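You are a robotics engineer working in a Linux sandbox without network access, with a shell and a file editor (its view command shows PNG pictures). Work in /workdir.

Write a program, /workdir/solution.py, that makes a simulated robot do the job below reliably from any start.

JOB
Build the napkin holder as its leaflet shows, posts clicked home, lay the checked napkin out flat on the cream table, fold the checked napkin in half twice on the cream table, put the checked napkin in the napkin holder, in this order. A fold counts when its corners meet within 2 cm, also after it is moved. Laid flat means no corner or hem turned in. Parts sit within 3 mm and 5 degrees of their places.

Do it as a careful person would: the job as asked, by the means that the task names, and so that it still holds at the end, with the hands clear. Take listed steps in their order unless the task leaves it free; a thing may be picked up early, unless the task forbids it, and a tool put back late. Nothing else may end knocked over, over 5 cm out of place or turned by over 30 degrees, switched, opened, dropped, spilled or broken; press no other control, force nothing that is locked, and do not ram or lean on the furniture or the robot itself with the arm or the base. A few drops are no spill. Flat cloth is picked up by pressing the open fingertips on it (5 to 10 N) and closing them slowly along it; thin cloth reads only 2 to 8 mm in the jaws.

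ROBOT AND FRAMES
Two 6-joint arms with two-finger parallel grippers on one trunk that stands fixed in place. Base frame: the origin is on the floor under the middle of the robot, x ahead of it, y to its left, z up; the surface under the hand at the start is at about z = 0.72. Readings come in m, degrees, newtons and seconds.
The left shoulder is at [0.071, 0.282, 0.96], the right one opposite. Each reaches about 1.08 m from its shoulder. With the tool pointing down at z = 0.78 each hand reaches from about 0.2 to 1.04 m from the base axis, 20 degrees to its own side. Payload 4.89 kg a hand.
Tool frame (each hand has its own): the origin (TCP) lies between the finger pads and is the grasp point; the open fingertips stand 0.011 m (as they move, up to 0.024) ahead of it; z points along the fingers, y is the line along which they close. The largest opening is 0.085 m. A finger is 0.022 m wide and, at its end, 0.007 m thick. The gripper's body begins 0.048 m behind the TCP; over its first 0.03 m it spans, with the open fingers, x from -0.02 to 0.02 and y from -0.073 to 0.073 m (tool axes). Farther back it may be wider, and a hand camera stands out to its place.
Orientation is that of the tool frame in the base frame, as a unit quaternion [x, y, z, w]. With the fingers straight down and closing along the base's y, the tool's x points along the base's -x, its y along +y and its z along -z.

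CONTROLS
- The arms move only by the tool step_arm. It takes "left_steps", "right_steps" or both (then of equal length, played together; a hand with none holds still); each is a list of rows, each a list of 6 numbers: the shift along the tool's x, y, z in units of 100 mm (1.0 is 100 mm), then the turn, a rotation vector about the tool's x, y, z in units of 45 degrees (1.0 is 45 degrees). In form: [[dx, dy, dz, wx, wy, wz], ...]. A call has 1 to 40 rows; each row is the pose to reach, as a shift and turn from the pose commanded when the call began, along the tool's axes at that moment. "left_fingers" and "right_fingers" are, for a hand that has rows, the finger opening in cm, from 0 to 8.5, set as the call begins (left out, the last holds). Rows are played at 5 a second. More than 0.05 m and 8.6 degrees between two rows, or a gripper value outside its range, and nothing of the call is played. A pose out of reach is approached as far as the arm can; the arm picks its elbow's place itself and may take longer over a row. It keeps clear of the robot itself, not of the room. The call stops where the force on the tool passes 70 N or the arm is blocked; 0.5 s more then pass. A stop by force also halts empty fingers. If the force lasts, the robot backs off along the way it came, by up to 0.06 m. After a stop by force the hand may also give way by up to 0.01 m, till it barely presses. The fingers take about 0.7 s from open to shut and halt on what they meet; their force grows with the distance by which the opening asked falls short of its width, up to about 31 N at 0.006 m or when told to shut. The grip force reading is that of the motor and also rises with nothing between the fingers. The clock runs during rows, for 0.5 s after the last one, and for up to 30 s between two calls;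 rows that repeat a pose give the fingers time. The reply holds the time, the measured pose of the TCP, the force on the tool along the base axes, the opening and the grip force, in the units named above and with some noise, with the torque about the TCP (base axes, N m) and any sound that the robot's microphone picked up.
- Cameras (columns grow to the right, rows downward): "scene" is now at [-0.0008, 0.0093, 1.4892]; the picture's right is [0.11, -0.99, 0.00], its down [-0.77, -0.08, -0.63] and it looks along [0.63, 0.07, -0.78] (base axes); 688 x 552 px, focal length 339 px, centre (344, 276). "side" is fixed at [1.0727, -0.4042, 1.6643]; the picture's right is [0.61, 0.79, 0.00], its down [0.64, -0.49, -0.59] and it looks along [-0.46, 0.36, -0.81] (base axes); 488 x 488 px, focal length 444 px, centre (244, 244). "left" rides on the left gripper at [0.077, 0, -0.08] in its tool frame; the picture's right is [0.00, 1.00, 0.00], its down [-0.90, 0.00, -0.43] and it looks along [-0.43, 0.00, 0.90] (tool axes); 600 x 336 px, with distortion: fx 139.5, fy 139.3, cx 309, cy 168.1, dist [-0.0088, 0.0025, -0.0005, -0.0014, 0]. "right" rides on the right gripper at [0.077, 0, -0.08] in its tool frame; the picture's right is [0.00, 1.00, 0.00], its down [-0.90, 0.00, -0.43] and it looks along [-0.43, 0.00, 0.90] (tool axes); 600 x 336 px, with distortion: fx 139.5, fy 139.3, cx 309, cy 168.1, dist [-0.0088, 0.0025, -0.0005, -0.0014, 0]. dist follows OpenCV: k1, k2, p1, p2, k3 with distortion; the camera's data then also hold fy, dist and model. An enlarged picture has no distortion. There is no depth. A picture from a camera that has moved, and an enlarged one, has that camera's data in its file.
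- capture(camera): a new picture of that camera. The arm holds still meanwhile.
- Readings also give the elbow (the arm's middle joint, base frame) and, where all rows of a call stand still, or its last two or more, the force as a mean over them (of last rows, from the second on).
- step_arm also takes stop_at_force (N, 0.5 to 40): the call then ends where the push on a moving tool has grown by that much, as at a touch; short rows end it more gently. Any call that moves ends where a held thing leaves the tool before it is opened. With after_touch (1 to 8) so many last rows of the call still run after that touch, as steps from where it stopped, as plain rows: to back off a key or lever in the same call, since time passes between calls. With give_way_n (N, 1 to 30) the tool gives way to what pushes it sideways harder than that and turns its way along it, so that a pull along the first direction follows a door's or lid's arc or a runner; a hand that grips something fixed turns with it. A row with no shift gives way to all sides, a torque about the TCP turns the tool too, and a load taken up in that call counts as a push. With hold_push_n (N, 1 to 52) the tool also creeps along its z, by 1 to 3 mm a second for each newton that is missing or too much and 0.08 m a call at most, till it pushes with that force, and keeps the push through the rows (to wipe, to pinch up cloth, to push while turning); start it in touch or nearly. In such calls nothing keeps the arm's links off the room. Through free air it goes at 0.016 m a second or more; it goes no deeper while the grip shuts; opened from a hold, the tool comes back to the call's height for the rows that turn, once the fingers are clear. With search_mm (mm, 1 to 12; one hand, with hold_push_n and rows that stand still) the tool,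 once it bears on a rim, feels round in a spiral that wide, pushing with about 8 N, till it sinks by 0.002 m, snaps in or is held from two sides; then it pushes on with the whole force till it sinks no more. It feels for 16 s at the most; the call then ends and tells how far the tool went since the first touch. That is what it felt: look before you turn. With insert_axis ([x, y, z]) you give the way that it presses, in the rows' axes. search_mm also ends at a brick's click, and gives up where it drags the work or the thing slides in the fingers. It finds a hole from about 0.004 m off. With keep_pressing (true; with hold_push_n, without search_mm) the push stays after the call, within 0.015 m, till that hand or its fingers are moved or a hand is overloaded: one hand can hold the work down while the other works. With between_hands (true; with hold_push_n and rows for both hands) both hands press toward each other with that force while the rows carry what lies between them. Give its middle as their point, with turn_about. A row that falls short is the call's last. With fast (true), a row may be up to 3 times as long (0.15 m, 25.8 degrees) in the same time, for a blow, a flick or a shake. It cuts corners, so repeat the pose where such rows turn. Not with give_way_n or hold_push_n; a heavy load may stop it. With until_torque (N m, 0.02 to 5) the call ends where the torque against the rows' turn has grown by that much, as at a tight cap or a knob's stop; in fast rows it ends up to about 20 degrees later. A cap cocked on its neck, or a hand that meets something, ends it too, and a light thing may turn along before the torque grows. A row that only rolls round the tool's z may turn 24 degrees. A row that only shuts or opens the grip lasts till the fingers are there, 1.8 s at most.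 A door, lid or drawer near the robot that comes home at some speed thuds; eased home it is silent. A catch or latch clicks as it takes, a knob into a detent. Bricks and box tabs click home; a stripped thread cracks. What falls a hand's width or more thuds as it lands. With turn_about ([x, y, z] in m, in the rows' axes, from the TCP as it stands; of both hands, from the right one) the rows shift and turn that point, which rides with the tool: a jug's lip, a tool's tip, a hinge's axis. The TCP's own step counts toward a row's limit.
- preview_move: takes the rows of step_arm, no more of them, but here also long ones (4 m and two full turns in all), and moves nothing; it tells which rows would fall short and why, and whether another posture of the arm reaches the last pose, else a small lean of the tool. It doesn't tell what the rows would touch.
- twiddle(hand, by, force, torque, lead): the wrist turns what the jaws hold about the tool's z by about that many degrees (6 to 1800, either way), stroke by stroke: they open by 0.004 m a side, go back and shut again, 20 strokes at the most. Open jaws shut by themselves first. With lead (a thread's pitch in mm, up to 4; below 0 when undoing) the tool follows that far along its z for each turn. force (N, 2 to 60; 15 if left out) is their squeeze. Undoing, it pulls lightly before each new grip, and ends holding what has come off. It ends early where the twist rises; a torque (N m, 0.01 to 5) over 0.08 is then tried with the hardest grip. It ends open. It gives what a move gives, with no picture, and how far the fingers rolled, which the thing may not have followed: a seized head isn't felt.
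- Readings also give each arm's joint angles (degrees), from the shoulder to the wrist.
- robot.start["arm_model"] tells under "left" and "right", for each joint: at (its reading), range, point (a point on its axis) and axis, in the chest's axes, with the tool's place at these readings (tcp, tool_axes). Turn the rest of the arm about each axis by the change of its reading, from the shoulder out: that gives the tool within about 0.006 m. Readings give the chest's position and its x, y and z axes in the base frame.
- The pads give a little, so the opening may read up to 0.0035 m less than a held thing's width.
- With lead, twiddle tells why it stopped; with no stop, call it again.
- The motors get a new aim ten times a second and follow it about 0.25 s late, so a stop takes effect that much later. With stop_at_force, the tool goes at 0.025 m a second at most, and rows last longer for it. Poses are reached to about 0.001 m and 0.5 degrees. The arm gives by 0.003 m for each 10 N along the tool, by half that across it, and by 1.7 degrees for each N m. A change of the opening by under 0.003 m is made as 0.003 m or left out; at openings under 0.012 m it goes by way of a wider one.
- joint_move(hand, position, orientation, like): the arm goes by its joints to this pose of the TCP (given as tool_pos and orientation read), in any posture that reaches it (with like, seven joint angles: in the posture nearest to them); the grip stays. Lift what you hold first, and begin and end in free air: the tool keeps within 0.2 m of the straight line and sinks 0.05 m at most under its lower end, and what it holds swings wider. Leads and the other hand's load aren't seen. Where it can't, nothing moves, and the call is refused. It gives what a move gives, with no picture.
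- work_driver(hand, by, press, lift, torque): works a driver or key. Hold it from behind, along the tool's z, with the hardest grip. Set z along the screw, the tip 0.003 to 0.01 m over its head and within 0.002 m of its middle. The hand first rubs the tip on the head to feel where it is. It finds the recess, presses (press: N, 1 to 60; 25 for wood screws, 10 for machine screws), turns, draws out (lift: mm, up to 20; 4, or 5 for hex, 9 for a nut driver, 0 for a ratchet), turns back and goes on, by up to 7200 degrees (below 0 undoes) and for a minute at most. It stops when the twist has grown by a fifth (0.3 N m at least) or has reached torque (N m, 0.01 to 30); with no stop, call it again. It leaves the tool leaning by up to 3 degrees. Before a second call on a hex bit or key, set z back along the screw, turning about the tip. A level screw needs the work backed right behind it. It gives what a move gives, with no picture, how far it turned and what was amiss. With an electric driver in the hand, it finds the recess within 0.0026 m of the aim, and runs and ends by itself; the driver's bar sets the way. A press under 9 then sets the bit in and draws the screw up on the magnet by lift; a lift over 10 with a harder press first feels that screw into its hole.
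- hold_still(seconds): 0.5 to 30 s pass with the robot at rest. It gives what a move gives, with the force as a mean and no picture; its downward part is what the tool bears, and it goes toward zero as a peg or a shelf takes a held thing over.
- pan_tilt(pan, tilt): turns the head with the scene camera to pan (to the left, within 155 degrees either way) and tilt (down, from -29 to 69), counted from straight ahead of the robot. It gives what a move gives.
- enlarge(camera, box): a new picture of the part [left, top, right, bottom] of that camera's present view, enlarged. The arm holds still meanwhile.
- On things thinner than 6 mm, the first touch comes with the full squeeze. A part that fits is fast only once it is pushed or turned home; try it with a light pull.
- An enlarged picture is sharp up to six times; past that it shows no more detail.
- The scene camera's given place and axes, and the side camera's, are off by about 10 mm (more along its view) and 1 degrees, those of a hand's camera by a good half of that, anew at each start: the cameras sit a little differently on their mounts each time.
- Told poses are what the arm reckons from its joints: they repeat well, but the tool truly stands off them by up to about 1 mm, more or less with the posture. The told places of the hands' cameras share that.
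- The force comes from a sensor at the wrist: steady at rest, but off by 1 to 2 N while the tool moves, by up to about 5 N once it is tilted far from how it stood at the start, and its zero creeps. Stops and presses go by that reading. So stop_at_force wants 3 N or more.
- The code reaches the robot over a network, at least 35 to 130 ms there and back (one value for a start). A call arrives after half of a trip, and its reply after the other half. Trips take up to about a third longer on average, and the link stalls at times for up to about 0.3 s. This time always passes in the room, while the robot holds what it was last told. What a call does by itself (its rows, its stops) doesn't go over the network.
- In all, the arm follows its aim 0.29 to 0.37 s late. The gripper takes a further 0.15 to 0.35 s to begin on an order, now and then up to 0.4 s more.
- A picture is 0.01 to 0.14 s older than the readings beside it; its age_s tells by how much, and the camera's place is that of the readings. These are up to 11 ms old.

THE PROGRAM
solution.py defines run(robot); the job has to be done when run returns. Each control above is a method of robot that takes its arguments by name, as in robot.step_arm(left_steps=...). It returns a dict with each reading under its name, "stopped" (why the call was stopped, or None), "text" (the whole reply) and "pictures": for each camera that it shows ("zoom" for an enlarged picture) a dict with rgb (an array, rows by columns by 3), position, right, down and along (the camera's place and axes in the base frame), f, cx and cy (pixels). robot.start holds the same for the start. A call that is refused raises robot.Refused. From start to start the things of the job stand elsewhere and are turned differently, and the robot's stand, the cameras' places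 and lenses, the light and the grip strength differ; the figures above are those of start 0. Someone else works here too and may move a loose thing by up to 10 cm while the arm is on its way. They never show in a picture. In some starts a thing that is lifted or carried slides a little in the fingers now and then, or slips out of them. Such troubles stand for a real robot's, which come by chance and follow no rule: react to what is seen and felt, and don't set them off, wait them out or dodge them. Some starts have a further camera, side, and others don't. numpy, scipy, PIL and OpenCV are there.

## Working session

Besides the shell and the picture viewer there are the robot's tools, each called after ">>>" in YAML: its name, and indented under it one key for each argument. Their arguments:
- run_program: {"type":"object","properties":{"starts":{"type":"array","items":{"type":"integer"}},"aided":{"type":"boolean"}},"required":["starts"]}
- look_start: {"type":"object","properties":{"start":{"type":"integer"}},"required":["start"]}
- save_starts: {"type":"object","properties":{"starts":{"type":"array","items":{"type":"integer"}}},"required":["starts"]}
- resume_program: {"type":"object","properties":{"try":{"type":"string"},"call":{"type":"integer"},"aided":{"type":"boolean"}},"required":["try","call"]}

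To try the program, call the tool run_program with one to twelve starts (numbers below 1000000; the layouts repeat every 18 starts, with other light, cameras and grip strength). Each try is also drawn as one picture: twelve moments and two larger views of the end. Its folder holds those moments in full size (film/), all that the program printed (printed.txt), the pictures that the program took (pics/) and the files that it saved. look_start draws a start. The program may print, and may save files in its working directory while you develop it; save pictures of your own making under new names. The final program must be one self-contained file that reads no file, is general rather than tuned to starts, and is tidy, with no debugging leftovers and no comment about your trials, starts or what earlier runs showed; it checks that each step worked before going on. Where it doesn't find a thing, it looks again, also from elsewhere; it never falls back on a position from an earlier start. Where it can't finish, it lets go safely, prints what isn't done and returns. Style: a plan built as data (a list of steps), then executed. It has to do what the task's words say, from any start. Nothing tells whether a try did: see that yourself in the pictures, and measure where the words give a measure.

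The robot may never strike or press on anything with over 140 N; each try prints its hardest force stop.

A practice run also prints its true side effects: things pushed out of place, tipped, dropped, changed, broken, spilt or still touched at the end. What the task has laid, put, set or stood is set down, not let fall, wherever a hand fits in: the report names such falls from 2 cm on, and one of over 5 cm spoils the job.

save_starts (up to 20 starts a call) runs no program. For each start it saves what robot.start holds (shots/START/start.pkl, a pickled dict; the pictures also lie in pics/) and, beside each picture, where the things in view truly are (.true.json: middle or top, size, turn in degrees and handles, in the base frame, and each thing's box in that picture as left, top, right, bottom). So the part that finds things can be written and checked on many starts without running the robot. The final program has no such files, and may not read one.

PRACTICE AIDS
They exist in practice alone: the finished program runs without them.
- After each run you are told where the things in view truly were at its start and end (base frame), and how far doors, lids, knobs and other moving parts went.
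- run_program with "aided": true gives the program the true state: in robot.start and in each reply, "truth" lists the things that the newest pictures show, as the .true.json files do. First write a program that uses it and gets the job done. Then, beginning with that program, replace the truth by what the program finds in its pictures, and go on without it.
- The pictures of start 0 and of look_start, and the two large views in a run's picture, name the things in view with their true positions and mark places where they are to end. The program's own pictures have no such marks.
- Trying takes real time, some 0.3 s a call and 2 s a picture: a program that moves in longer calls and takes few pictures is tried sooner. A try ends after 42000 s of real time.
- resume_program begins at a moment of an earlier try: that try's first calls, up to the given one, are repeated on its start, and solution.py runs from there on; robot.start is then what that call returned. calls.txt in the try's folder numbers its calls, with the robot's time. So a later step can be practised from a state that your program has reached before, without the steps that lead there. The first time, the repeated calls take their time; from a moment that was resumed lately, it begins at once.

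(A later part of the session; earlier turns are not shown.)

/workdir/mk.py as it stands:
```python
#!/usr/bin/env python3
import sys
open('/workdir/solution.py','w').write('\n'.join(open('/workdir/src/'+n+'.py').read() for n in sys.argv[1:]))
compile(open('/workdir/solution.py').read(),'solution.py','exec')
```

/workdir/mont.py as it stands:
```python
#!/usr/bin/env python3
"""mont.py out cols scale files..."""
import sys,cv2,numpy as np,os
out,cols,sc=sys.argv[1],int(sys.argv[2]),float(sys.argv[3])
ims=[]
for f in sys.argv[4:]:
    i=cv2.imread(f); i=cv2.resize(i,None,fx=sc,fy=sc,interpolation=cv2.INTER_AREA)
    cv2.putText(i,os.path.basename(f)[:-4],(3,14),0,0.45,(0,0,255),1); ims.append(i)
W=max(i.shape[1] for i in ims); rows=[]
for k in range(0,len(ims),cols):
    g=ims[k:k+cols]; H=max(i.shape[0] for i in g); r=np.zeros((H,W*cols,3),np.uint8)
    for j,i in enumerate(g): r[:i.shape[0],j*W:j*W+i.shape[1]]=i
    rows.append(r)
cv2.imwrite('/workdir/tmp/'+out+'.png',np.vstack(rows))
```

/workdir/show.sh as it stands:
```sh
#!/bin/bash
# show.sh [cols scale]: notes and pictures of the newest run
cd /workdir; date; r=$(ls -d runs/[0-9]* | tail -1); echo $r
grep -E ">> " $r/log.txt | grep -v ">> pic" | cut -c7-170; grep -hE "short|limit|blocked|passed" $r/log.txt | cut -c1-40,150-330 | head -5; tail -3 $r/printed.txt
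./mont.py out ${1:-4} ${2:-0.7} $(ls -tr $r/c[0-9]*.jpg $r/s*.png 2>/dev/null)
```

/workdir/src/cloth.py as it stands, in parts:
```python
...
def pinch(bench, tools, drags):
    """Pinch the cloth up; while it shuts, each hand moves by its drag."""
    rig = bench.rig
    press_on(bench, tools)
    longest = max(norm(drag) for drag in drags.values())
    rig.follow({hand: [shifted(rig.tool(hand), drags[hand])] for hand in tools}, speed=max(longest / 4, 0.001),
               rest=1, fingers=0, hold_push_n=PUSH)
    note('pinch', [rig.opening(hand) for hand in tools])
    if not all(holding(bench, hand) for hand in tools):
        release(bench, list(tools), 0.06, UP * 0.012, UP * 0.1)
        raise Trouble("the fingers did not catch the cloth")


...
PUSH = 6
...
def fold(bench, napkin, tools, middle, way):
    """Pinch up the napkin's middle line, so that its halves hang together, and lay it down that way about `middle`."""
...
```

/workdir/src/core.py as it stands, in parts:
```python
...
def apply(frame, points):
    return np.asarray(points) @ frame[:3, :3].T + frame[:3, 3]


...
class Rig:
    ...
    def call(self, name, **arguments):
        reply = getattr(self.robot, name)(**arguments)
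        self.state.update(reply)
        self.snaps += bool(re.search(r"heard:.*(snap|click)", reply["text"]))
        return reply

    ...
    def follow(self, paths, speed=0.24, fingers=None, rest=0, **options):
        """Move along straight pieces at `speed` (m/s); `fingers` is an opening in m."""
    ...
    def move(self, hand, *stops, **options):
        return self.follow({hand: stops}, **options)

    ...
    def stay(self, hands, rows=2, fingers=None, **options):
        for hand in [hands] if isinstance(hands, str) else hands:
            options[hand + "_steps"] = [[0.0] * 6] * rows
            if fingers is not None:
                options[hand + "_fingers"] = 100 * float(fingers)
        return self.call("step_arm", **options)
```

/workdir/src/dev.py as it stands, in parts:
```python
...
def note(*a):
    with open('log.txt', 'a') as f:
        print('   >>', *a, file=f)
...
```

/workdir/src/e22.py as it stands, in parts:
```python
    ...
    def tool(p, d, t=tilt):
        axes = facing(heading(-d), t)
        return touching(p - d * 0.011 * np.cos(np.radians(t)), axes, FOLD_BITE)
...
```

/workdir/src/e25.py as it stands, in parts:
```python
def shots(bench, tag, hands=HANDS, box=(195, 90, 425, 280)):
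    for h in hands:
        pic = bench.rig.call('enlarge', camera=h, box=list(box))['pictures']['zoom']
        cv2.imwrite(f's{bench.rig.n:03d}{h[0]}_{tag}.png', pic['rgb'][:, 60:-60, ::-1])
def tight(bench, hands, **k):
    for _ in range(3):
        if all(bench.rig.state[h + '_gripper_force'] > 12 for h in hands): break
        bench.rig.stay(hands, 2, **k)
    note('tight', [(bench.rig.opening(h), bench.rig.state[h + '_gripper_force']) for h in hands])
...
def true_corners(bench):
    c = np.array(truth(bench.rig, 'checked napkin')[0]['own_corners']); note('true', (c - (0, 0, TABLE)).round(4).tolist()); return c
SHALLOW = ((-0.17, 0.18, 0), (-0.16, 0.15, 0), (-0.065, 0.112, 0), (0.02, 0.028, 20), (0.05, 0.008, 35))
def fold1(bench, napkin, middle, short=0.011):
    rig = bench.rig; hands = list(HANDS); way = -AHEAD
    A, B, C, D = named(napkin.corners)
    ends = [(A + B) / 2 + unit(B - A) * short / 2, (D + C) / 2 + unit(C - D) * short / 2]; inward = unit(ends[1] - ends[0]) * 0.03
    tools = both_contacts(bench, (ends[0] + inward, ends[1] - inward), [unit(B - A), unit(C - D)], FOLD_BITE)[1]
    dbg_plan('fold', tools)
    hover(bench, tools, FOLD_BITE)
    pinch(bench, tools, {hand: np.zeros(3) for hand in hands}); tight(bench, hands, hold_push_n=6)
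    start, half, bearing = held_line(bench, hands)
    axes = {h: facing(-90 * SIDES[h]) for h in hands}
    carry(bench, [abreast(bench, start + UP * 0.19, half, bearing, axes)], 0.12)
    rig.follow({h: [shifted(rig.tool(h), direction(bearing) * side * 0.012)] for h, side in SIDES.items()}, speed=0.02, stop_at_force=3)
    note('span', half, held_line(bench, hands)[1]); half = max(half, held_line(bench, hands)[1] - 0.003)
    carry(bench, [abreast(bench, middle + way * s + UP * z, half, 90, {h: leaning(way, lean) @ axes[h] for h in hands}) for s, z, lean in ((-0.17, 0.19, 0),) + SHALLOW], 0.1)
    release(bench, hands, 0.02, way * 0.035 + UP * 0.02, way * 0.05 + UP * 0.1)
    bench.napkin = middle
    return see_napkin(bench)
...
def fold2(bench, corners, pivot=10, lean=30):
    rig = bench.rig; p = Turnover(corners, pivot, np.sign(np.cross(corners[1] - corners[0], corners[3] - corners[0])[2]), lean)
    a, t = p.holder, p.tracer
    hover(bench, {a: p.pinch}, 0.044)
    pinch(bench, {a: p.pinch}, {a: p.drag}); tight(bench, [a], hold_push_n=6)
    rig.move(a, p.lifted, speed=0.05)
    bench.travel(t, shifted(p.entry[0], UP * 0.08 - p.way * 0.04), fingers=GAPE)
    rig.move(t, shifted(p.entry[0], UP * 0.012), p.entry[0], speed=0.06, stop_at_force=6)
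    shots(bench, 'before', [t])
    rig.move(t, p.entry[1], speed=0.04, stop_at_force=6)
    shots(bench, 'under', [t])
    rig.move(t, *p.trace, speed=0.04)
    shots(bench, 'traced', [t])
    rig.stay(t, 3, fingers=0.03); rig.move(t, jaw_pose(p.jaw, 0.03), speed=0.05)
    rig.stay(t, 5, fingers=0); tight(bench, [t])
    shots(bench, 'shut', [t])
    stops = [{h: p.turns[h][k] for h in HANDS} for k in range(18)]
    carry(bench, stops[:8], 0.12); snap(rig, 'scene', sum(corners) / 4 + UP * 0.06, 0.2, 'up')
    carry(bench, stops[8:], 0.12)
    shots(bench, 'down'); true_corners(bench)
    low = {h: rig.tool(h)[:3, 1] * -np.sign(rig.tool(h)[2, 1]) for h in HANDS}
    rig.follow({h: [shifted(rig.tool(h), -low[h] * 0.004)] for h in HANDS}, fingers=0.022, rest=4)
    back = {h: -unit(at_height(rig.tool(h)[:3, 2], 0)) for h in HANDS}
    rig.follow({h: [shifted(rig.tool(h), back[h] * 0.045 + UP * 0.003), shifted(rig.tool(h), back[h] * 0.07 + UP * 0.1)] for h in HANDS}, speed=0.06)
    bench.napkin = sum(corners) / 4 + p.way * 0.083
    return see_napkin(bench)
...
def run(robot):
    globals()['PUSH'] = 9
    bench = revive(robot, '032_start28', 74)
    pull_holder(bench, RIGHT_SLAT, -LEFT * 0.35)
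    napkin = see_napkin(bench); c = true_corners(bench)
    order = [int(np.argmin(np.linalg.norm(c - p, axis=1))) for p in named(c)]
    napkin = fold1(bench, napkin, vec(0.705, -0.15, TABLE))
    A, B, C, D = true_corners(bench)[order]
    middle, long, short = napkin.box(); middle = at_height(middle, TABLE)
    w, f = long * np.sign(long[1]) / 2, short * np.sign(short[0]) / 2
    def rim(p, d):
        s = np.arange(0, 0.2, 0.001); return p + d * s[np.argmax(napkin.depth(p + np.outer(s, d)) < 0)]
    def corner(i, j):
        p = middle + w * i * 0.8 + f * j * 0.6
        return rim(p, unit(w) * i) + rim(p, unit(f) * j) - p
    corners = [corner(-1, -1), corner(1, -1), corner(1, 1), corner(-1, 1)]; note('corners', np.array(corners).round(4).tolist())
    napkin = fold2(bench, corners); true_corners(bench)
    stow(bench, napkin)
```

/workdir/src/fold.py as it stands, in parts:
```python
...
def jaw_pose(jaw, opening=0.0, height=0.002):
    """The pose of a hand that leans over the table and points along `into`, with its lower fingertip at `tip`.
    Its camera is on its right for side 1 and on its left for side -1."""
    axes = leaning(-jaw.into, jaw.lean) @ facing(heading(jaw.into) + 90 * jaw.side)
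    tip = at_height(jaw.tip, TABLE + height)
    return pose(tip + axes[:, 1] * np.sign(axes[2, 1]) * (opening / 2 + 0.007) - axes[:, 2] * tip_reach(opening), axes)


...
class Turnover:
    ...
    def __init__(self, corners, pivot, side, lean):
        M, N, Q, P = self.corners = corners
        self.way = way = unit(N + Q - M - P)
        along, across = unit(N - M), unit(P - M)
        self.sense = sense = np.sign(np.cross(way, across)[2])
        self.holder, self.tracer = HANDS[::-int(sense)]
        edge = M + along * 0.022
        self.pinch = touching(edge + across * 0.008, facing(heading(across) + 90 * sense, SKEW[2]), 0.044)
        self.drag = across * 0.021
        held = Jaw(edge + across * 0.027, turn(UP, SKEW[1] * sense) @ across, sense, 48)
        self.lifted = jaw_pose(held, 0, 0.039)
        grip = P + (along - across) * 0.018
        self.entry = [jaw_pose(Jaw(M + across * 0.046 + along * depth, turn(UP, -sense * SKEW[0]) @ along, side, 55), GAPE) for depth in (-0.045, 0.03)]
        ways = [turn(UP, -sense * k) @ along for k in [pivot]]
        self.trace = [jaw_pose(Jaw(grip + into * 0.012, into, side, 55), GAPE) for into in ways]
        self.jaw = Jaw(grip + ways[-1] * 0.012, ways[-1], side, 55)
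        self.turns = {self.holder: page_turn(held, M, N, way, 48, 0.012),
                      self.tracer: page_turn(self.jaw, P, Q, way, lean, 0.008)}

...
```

```bash
cd /workdir
cat src/e22.py; ./mont.py out 4 0.8 $(ls -tr runs/042_start28/c[0-9]*.jpg runs/042_start28/s*.png)
```

```text
def shots(bench, tag, hands=HANDS, box=(235, 120, 385, 260)):
    for h in hands:
        pic = bench.rig.call('enlarge', camera=h, box=list(box))['pictures']['zoom']
        cv2.imwrite(f's{bench.rig.n:03d}{h[0]}_{tag}.png', pic['rgb'][:, 100:-100, ::-1])
def tight(bench, hands):
    for _ in range(4):
        if all(bench.rig.state[h + '_gripper_force'] > 12 for h in hands): break
        bench.rig.stay(hands, 2, hold_push_n=6)
    note('tight', [(bench.rig.opening(h), bench.rig.state[h + '_gripper_force']) for h in hands])
def reset(bench, napkin, corner, hand):
    rig = bench.rig; out = unit(corner - napkin.corners.mean(0))
    point = corner - out * (0.014 + 0.0275)
    tool = contacts(bench, hand, point, out, 0, 0.055)[0][1]
    dbg_plan('reset', {hand: tool})
    bench.take_over(hand); bench.travel(hand, shifted(tool, UP * 0.06), fingers=0.055)
    press_on(bench, {hand: tool})
    rig.nudge(hand, -out * 0.021, speed=0.015, fingers=0.013, hold_push_n=6)
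    shots(bench, 'arch', [hand])
    rig.nudge(hand, out * 0.0355, speed=0.015, fingers=0.084, hold_push_n=6)
    rig.nudge(hand, UP * 0.06, speed=0.12)
def fold1(bench, napkin, offset=0.005):
    rig = bench.rig; way = -AHEAD
    tools = {h: shifted(t, -way * offset) for h, t in fold_line(bench, napkin).items()}; hands = list(tools)
    middle = handy(bench, 0.06) + AHEAD * 0.02
    dbg_plan('fold', tools)
    hover(bench, tools, FOLD_BITE)
    pinch(bench, tools, {hand: np.zeros(3) for hand in hands}); tight(bench, hands)
    start, half, bearing = held_line(bench, hands)
    yaws = {hand: rig.arms[hand].yaw(tools[hand]) for hand in hands}
    carry(bench, [abreast(bench, start + UP * 0.18, half, bearing, {hand: facing(yaw) for hand, yaw in yaws.items()})], 0.12)
    rig.follow({hand: [shifted(rig.tool(hand), direction(bearing) * side * 0.012)] for hand, side in SIDES.items()}, speed=0.02, stop_at_force=3)
    note('half', half, held_line(bench, hands)[1]); half = held_line(bench, hands)[1]
    snap(rig, 'scene', start + UP * 0.1, 0.2, 'hang')
    axes = {hand: facing(yaw + wrap(heading(way) + 90 - yaw, 180)) for hand, yaw in yaws.items()}
    carry(bench, [abreast(bench, middle + way * s + UP * z, half, 90, {hand: leaning(way, lean) @ axes[hand] for hand in hands}) for s, z, lean in SHALLOW], 0.1)
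    release(bench, hands, 0.02, way * 0.035 + UP * 0.02, way * 0.05 + UP * 0.1)
    bench.napkin = middle
    return see_napkin(bench)
def fold2(bench, napkin, tilt=15):
    rig = bench.rig
    middle, long, short = napkin.box(); out = unit(short) * np.sign(short[0]); way = -LEFT
    def rim(d):
        s = np.arange(0, 0.15, 0.001); return middle + d * s[np.argmax(napkin.depth(middle + np.outer(s, d)) < 0)]
    far, near = at_height(rim(out) - out * 0.005, TABLE), at_height(rim(-out) + out * 0.008, TABLE)
    def tool(p, d, t=tilt):
        axes = facing(heading(-d), t)
        return touching(p - d * 0.011 * np.cos(np.radians(t)), axes, FOLD_BITE)
    options = []
    for a, b in (HANDS, HANDS[::-1]):
        tools = {a: tool(far, out), b: tool(near, -out)}
        options.append((apart(bench, tools), [round(rig.arms[h].margin(t)) for h, t in tools.items()], a, tools))
    note('options', [o[:3] for o in options])
    _, _, first, tools = max(options, key=lambda o: o[0] + min(0, min(o[1]) - 8))
    tools = {h: tools[h] for h in HANDS}; hands = list(HANDS)
    dbg_plan('fold', tools)
    hover(bench, tools, FOLD_BITE)
    press_on(bench, tools); shots(bench, 'on')
    rig.stay(hands, 2, fingers=0, hold_push_n=6); tight(bench, hands)
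    start = held_line(bench, hands)[0]; here = {h: rig.tool(h) for h in hands}
    shots(bench, 'shut')
    carry(bench, [{h: shifted(here[h], UP * 0.18) for h in hands}], 0.1)
    shots(bench, 'up'); snap(rig, 'scene', start + UP * 0.1, 0.2, 'hang')
    def stop(s, z, lean):
        return {h: pose(fingertips0[h] + way * s + UP * z, leaning(way, lean)) @ shifted(here[h], -fingertips0[h]) for h in hands}
    fingertips0 = {h: apply(here[h], UP * TIP) for h in hands}
    carry(bench, [stop(s + 0.04, z, lean) for s, z, lean in SHALLOW], 0.1)
    release(bench, hands, 0.02, way * 0.035 + UP * 0.02, way * 0.05 + UP * 0.1)
    for h in hands: rig.nudge(h, LEFT * SIDES[h] * 0.05 + UP * 0.05 + out * (0.05 if h == first else -0.05))
    bench.napkin = start + way * 0.04
    return see_napkin(bench)
SHALLOW = ((-0.2, 0.18, 0), (-0.185, 0.15, 0), (-0.065, 0.112, 0), (0.02, 0.028, 20), (0.05, 0.008, 35))
def run(robot):
    bench = revive(robot, *{28: ('032_start28', 74), 32: ('032_start32', 72)}[START])
    napkin = see_napkin(bench)
    for c in napkin.corners:
        if c[1] > napkin.middle[1]: reset(bench, napkin, c, 'left')
    napkin = see_napkin(bench)
    napkin = fold1(bench, napkin)
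    fold2(bench, napkin)
```

View /workdir/tmp/out.png

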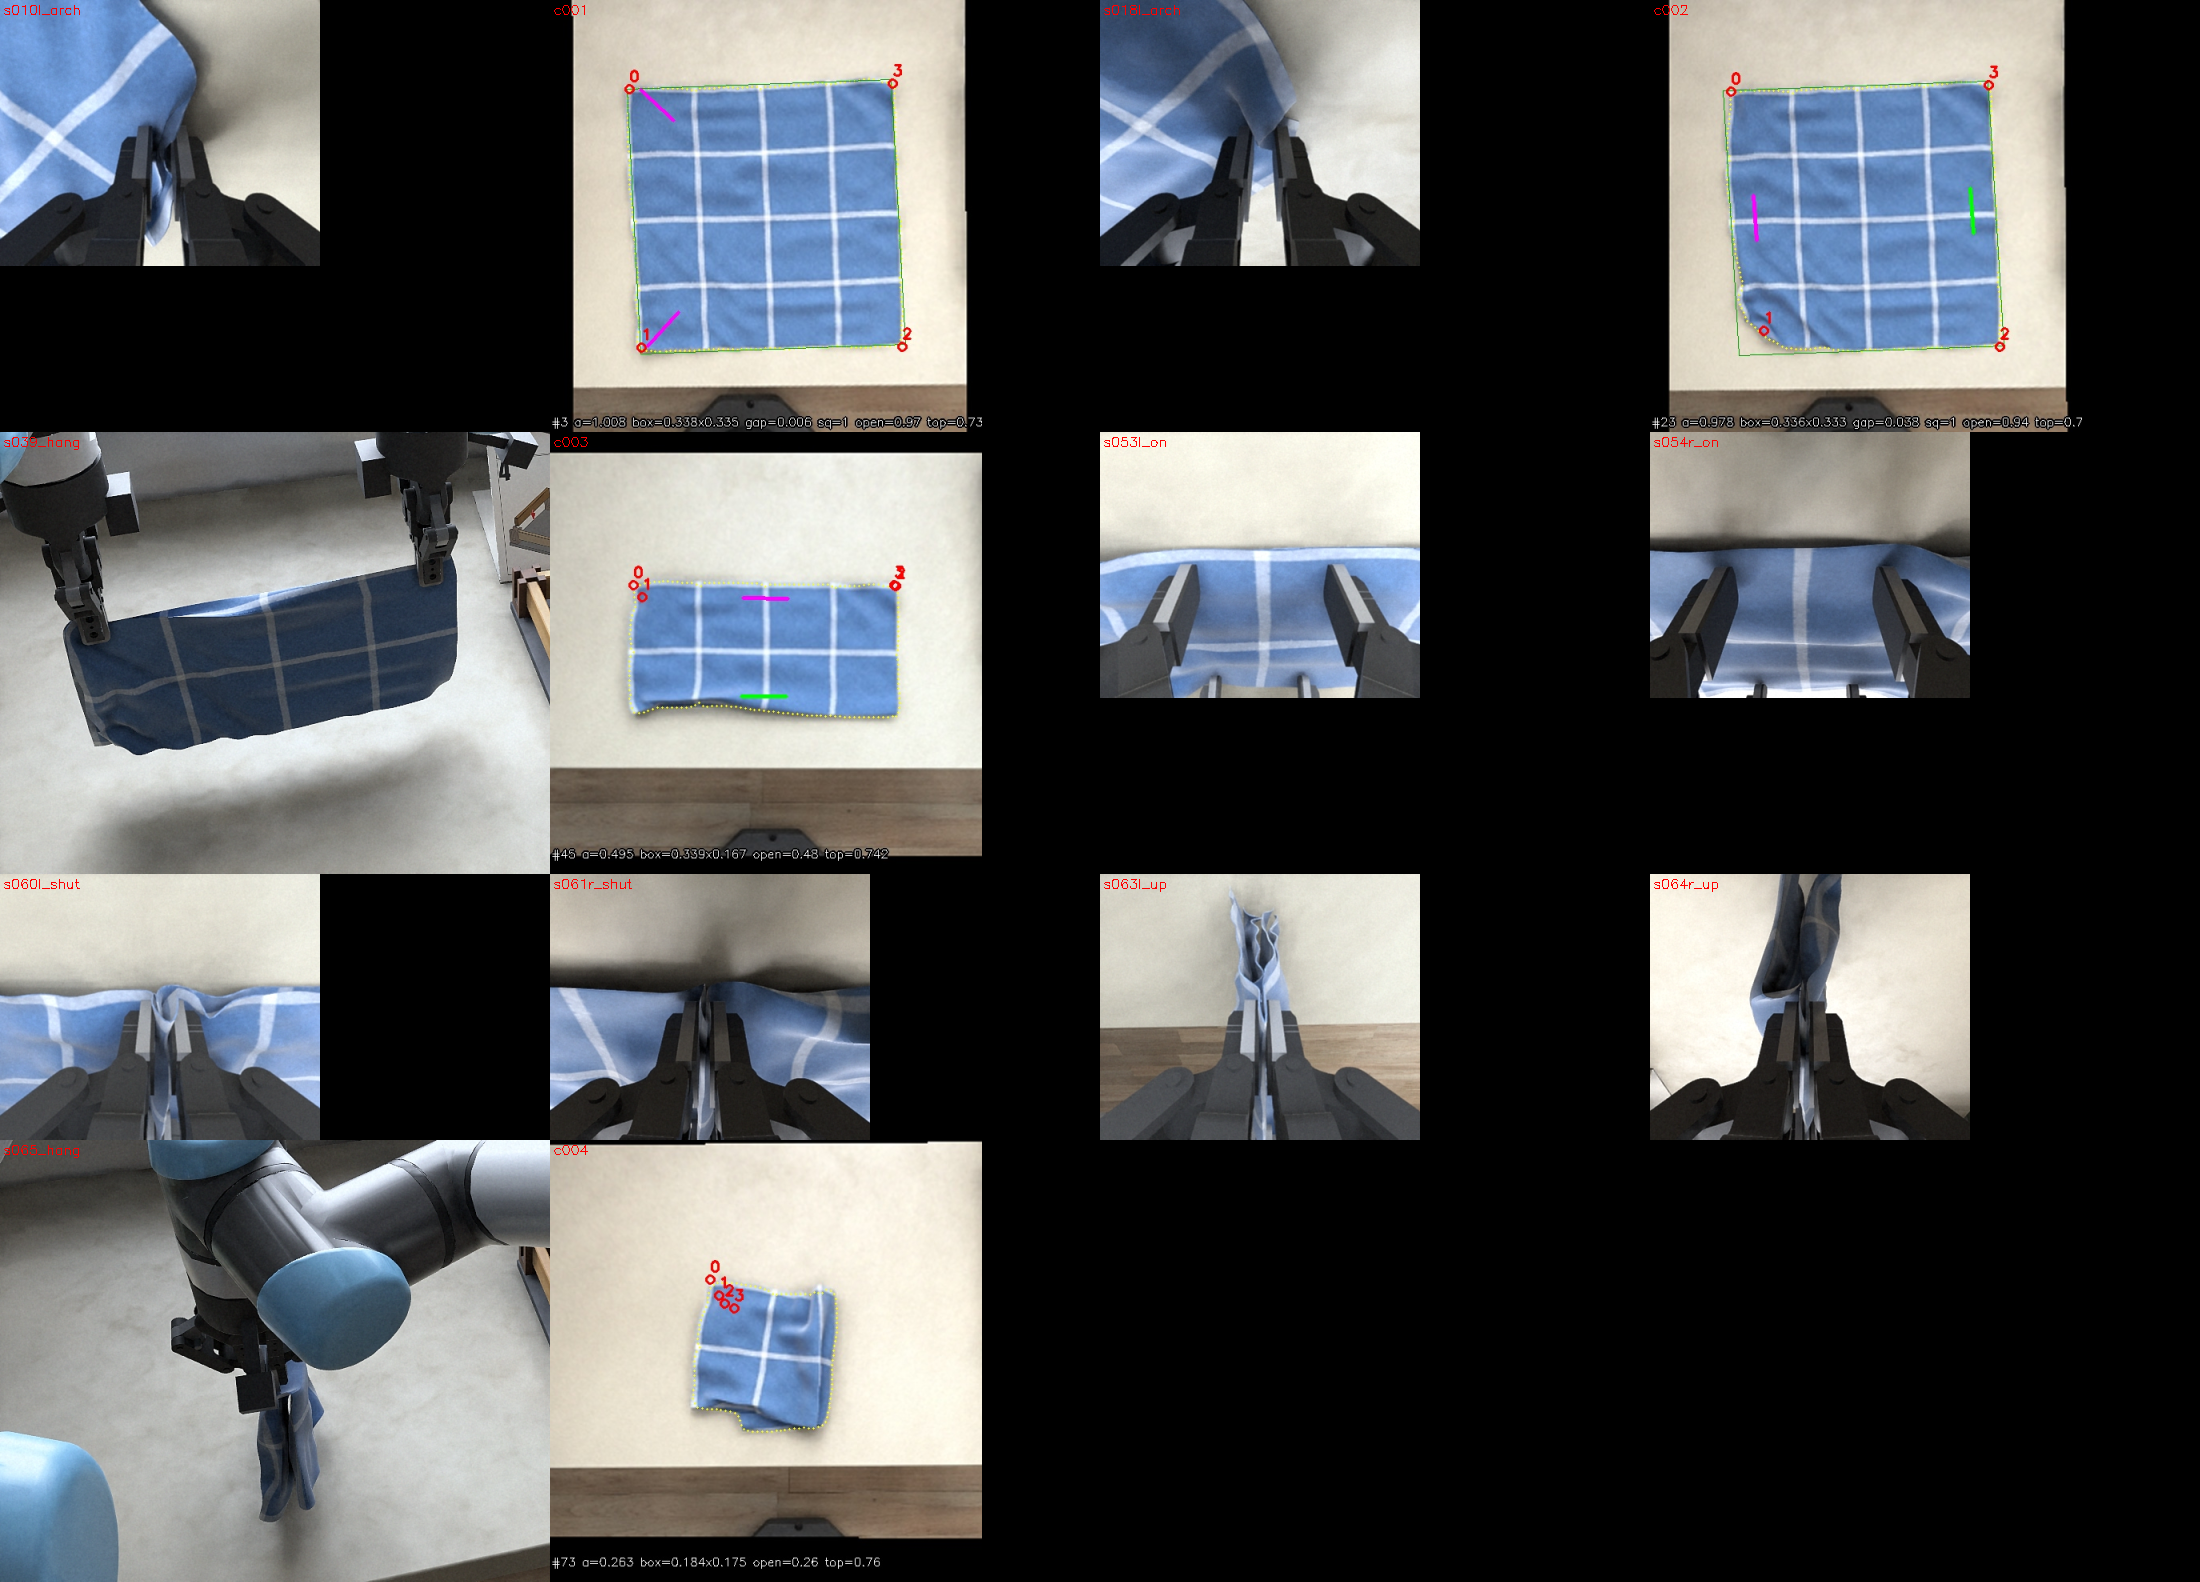

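```bash
cd /workdir && python3 - <<'E'
s=open('src/cloth.py').read()
s=s.replace("""rest=1, fingers=0, hold_push_n=PUSH)
""","""rest=1, fingers=0.008, hold_push_n=PUSH)
    rig.stay(list(tools), 3, fingers=0)
""")
open('src/cloth.py','w').write(s)
s=open('src/e25.py').read()
s=s.replace("    globals()['PUSH'] = 9\n","").replace("short=0.011","short=0.010")
s=s.replace("tight(bench, hands, hold_push_n=6)","tight(bench, hands)").replace("tight(bench, [a], hold_push_n=6)","tight(bench, [a])")
s=s.replace("""    rig.move(t, *p.trace, speed=0.04)
""","""    rig.follow({t: p.trace, a: [p.lowered]}, speed=0.04)
""")
s=s.replace("""    shots(bench, 'shut', [t])
""","""    shots(bench, 'shut', [t]); note('in tool', (apply(np.linalg.inv(rig.tool(t)), true_corners(bench)) * 1000).round().tolist())
""")
s=s.replace("shots(bench, 'down'); true_corners(bench)","shots(bench, 'down'); note('in tool', (apply(np.linalg.inv(rig.tool(t)), true_corners(bench)) * 1000).round().tolist())")
open('src/e25.py','w').write(s)
s=open('src/fold.py').read()
s=s.replace("self.lifted = jaw_pose(held, 0, 0.039)","self.lifted, self.lowered = jaw_pose(held, 0, 0.048), jaw_pose(held, 0, 0.012)")
open('src/fold.py','w').write(s)
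E
./mk.py core eye fit find outline bench build cloth dev rs fold e25
```

```text
(no output)
```

>>> resume_program:
  try: "032_start28"
  call: 514
  aided: true

```text
start 28: the program crashed; ended at 1246 s after 59 calls; force stops 0; side effects: nh napkin is still touched; picture: runs/051_start28/film.png
truly, at the start (base frame, m): oak slat middle [0.68, -0.293, 0.736], turned -88.0 degrees; oak slat middle [0.626, -0.261, 0.736], turned -96.0 degrees; oak slat middle [0.819, -0.468, 0.736], turned -6.0 degrees; oak slat middle [0.829, -0.65, 0.736], turned -43.0 degrees; grooved post middle [0.691, -0.556, 0.735], turned -12.0 degrees; grooved post middle [0.809, -0.534, 0.735], turned -86.0 degrees; grooved post middle [0.64, -0.457, 0.735], turned 176.0 degrees; grooved post middle [0.655, -0.703, 0.735], turned 157.0 degrees; checked napkin middle [0.83, 0.104, 0.741], its own corners [[0.788, 0.104, 0.735], [0.884, 0.021, 0.722], [0.775, 0.104, 0.765], [0.743, 0.212, 0.721]], 16% lying open; cream table top [0.935, -0.62, 0.72], turned -90.0 degrees; napkin holder top [0.84, -0.305, 0.732], turned -90.0 degrees
truly, at the end (base frame, m): oak slat middle [0.841, -0.839, 0.76], turned 1.0 degrees; oak slat middle [0.836, -0.62, 0.76], turned 1.0 degrees; oak slat middle [0.949, -0.726, 0.76], turned -89.0 degrees; oak slat middle [0.729, -0.732, 0.76], turned -89.0 degrees; grooved post middle [0.732, -0.843, 0.756], turned -89.0 degrees; grooved post middle [0.952, -0.837, 0.756], turned -179.0 degrees; grooved post middle [0.947, -0.617, 0.756], turned -179.0 degrees; grooved post middle [0.727, -0.623, 0.756], turned 90.0 degrees; checked napkin middle [0.704, -0.119, 0.746], its own corners [[0.797, 0.005, 0.724], [0.781,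 0.004, 0.721], [0.708, -0.22, 0.735], [0.71, -0.211, 0.747]], 30% lying open; cream table top [0.935, -0.62, 0.72], turned -90.0 degrees; napkin holder top [0.839, -0.73, 0.732], turned -89.0 degrees; napkin holder leaflet middle [1.095, -0.474, 0.853], turned -93.0 degrees
Traceback (most recent call last):
  File "solution.py", line 2290, in run
    napkin = fold2(bench, corners); true_corners(bench)
  File "solution.py", line 2253, in fold2
    carry(bench, stops[:8], 0.12); snap(rig, 'scene', sum(corners) / 4 + UP * 0.06, 0.2, 'up')
    ~~~~~^^^^^^^^^^^^^^^^^^^^^^^^
  File "solution.py", line 1662, in carry
    raise Trouble("the cloth has slipped from the fingers")
<run_path>.Trouble: the cloth has slipped from the fingers
```

```bash
cd /workdir && ./show.sh 4 0.8
```

```text
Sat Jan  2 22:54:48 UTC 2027
runs/051_start28
holder [-0.7589  0.3878] 1.0 0.94
holder [-1.5168  1.6848] 1.8 0.91
press -0.4
press -0.3
cloth 3 #20 a=1.014 box=0.338x0.336 gap=0.005 sq=1 open=0.97 top=0.738  d=[323, 326, 329, 329, 469, 456] z=[9, 18, 1, 1]
true [[0.961, 0.162, 0.009], [0.638, 0.147, 0.018], [0.639, -0.179, 0.001], [0.968, -0.167, 0.001]]
fold [('l', [0.8, 0.127], -87, 0), ('r', [0.812, -0.143], 93, 0)]
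pinch [0.0024, 0.0019]
tight [(0.0024, 18.7), (0.0019, 22.3)]
span 0.13484914013274 0.13893025929930158
cloth 4 #37 a=0.476 box=0.341x0.166 open=0.47 top=0.752  d=[17, 334, 5, 332, 337, 329] z=[4, 1, 4, 4]
true [[0.794, 0.017, 0.004], [0.778, 0.014, 0.001], [0.787, -0.32, 0.004], [0.788, -0.315, 0.004]]
corners [[0.6296, -0.3188, 0.72], [0.6359, 0.0202, 0.72], [0.7948, 0.0217, 0.72], [0.7964, -0.3215, 0.72]]
pinch [0.0091]
tight [(0.0091, 24.5)]
tight [(0.0, 22.4)]
true [[0.795, 0.009, 0.004], [0.779, 0.006, 0.001], [0.781, -0.326, 0.003], [0.783, -0.321, 0.003]]
in tool [[-65.0, 148.0, 263.0], [-48.0, 146.0, 265.0], [2.0, -41.0, -5.0], [-1.0, -38.0, -2.0]]
  File "solution.py", line 1662, in carry
    raise Trouble("the cloth has slipped from the fingers")
<run_path>.Trouble: the cloth has slipped from the fingers
```

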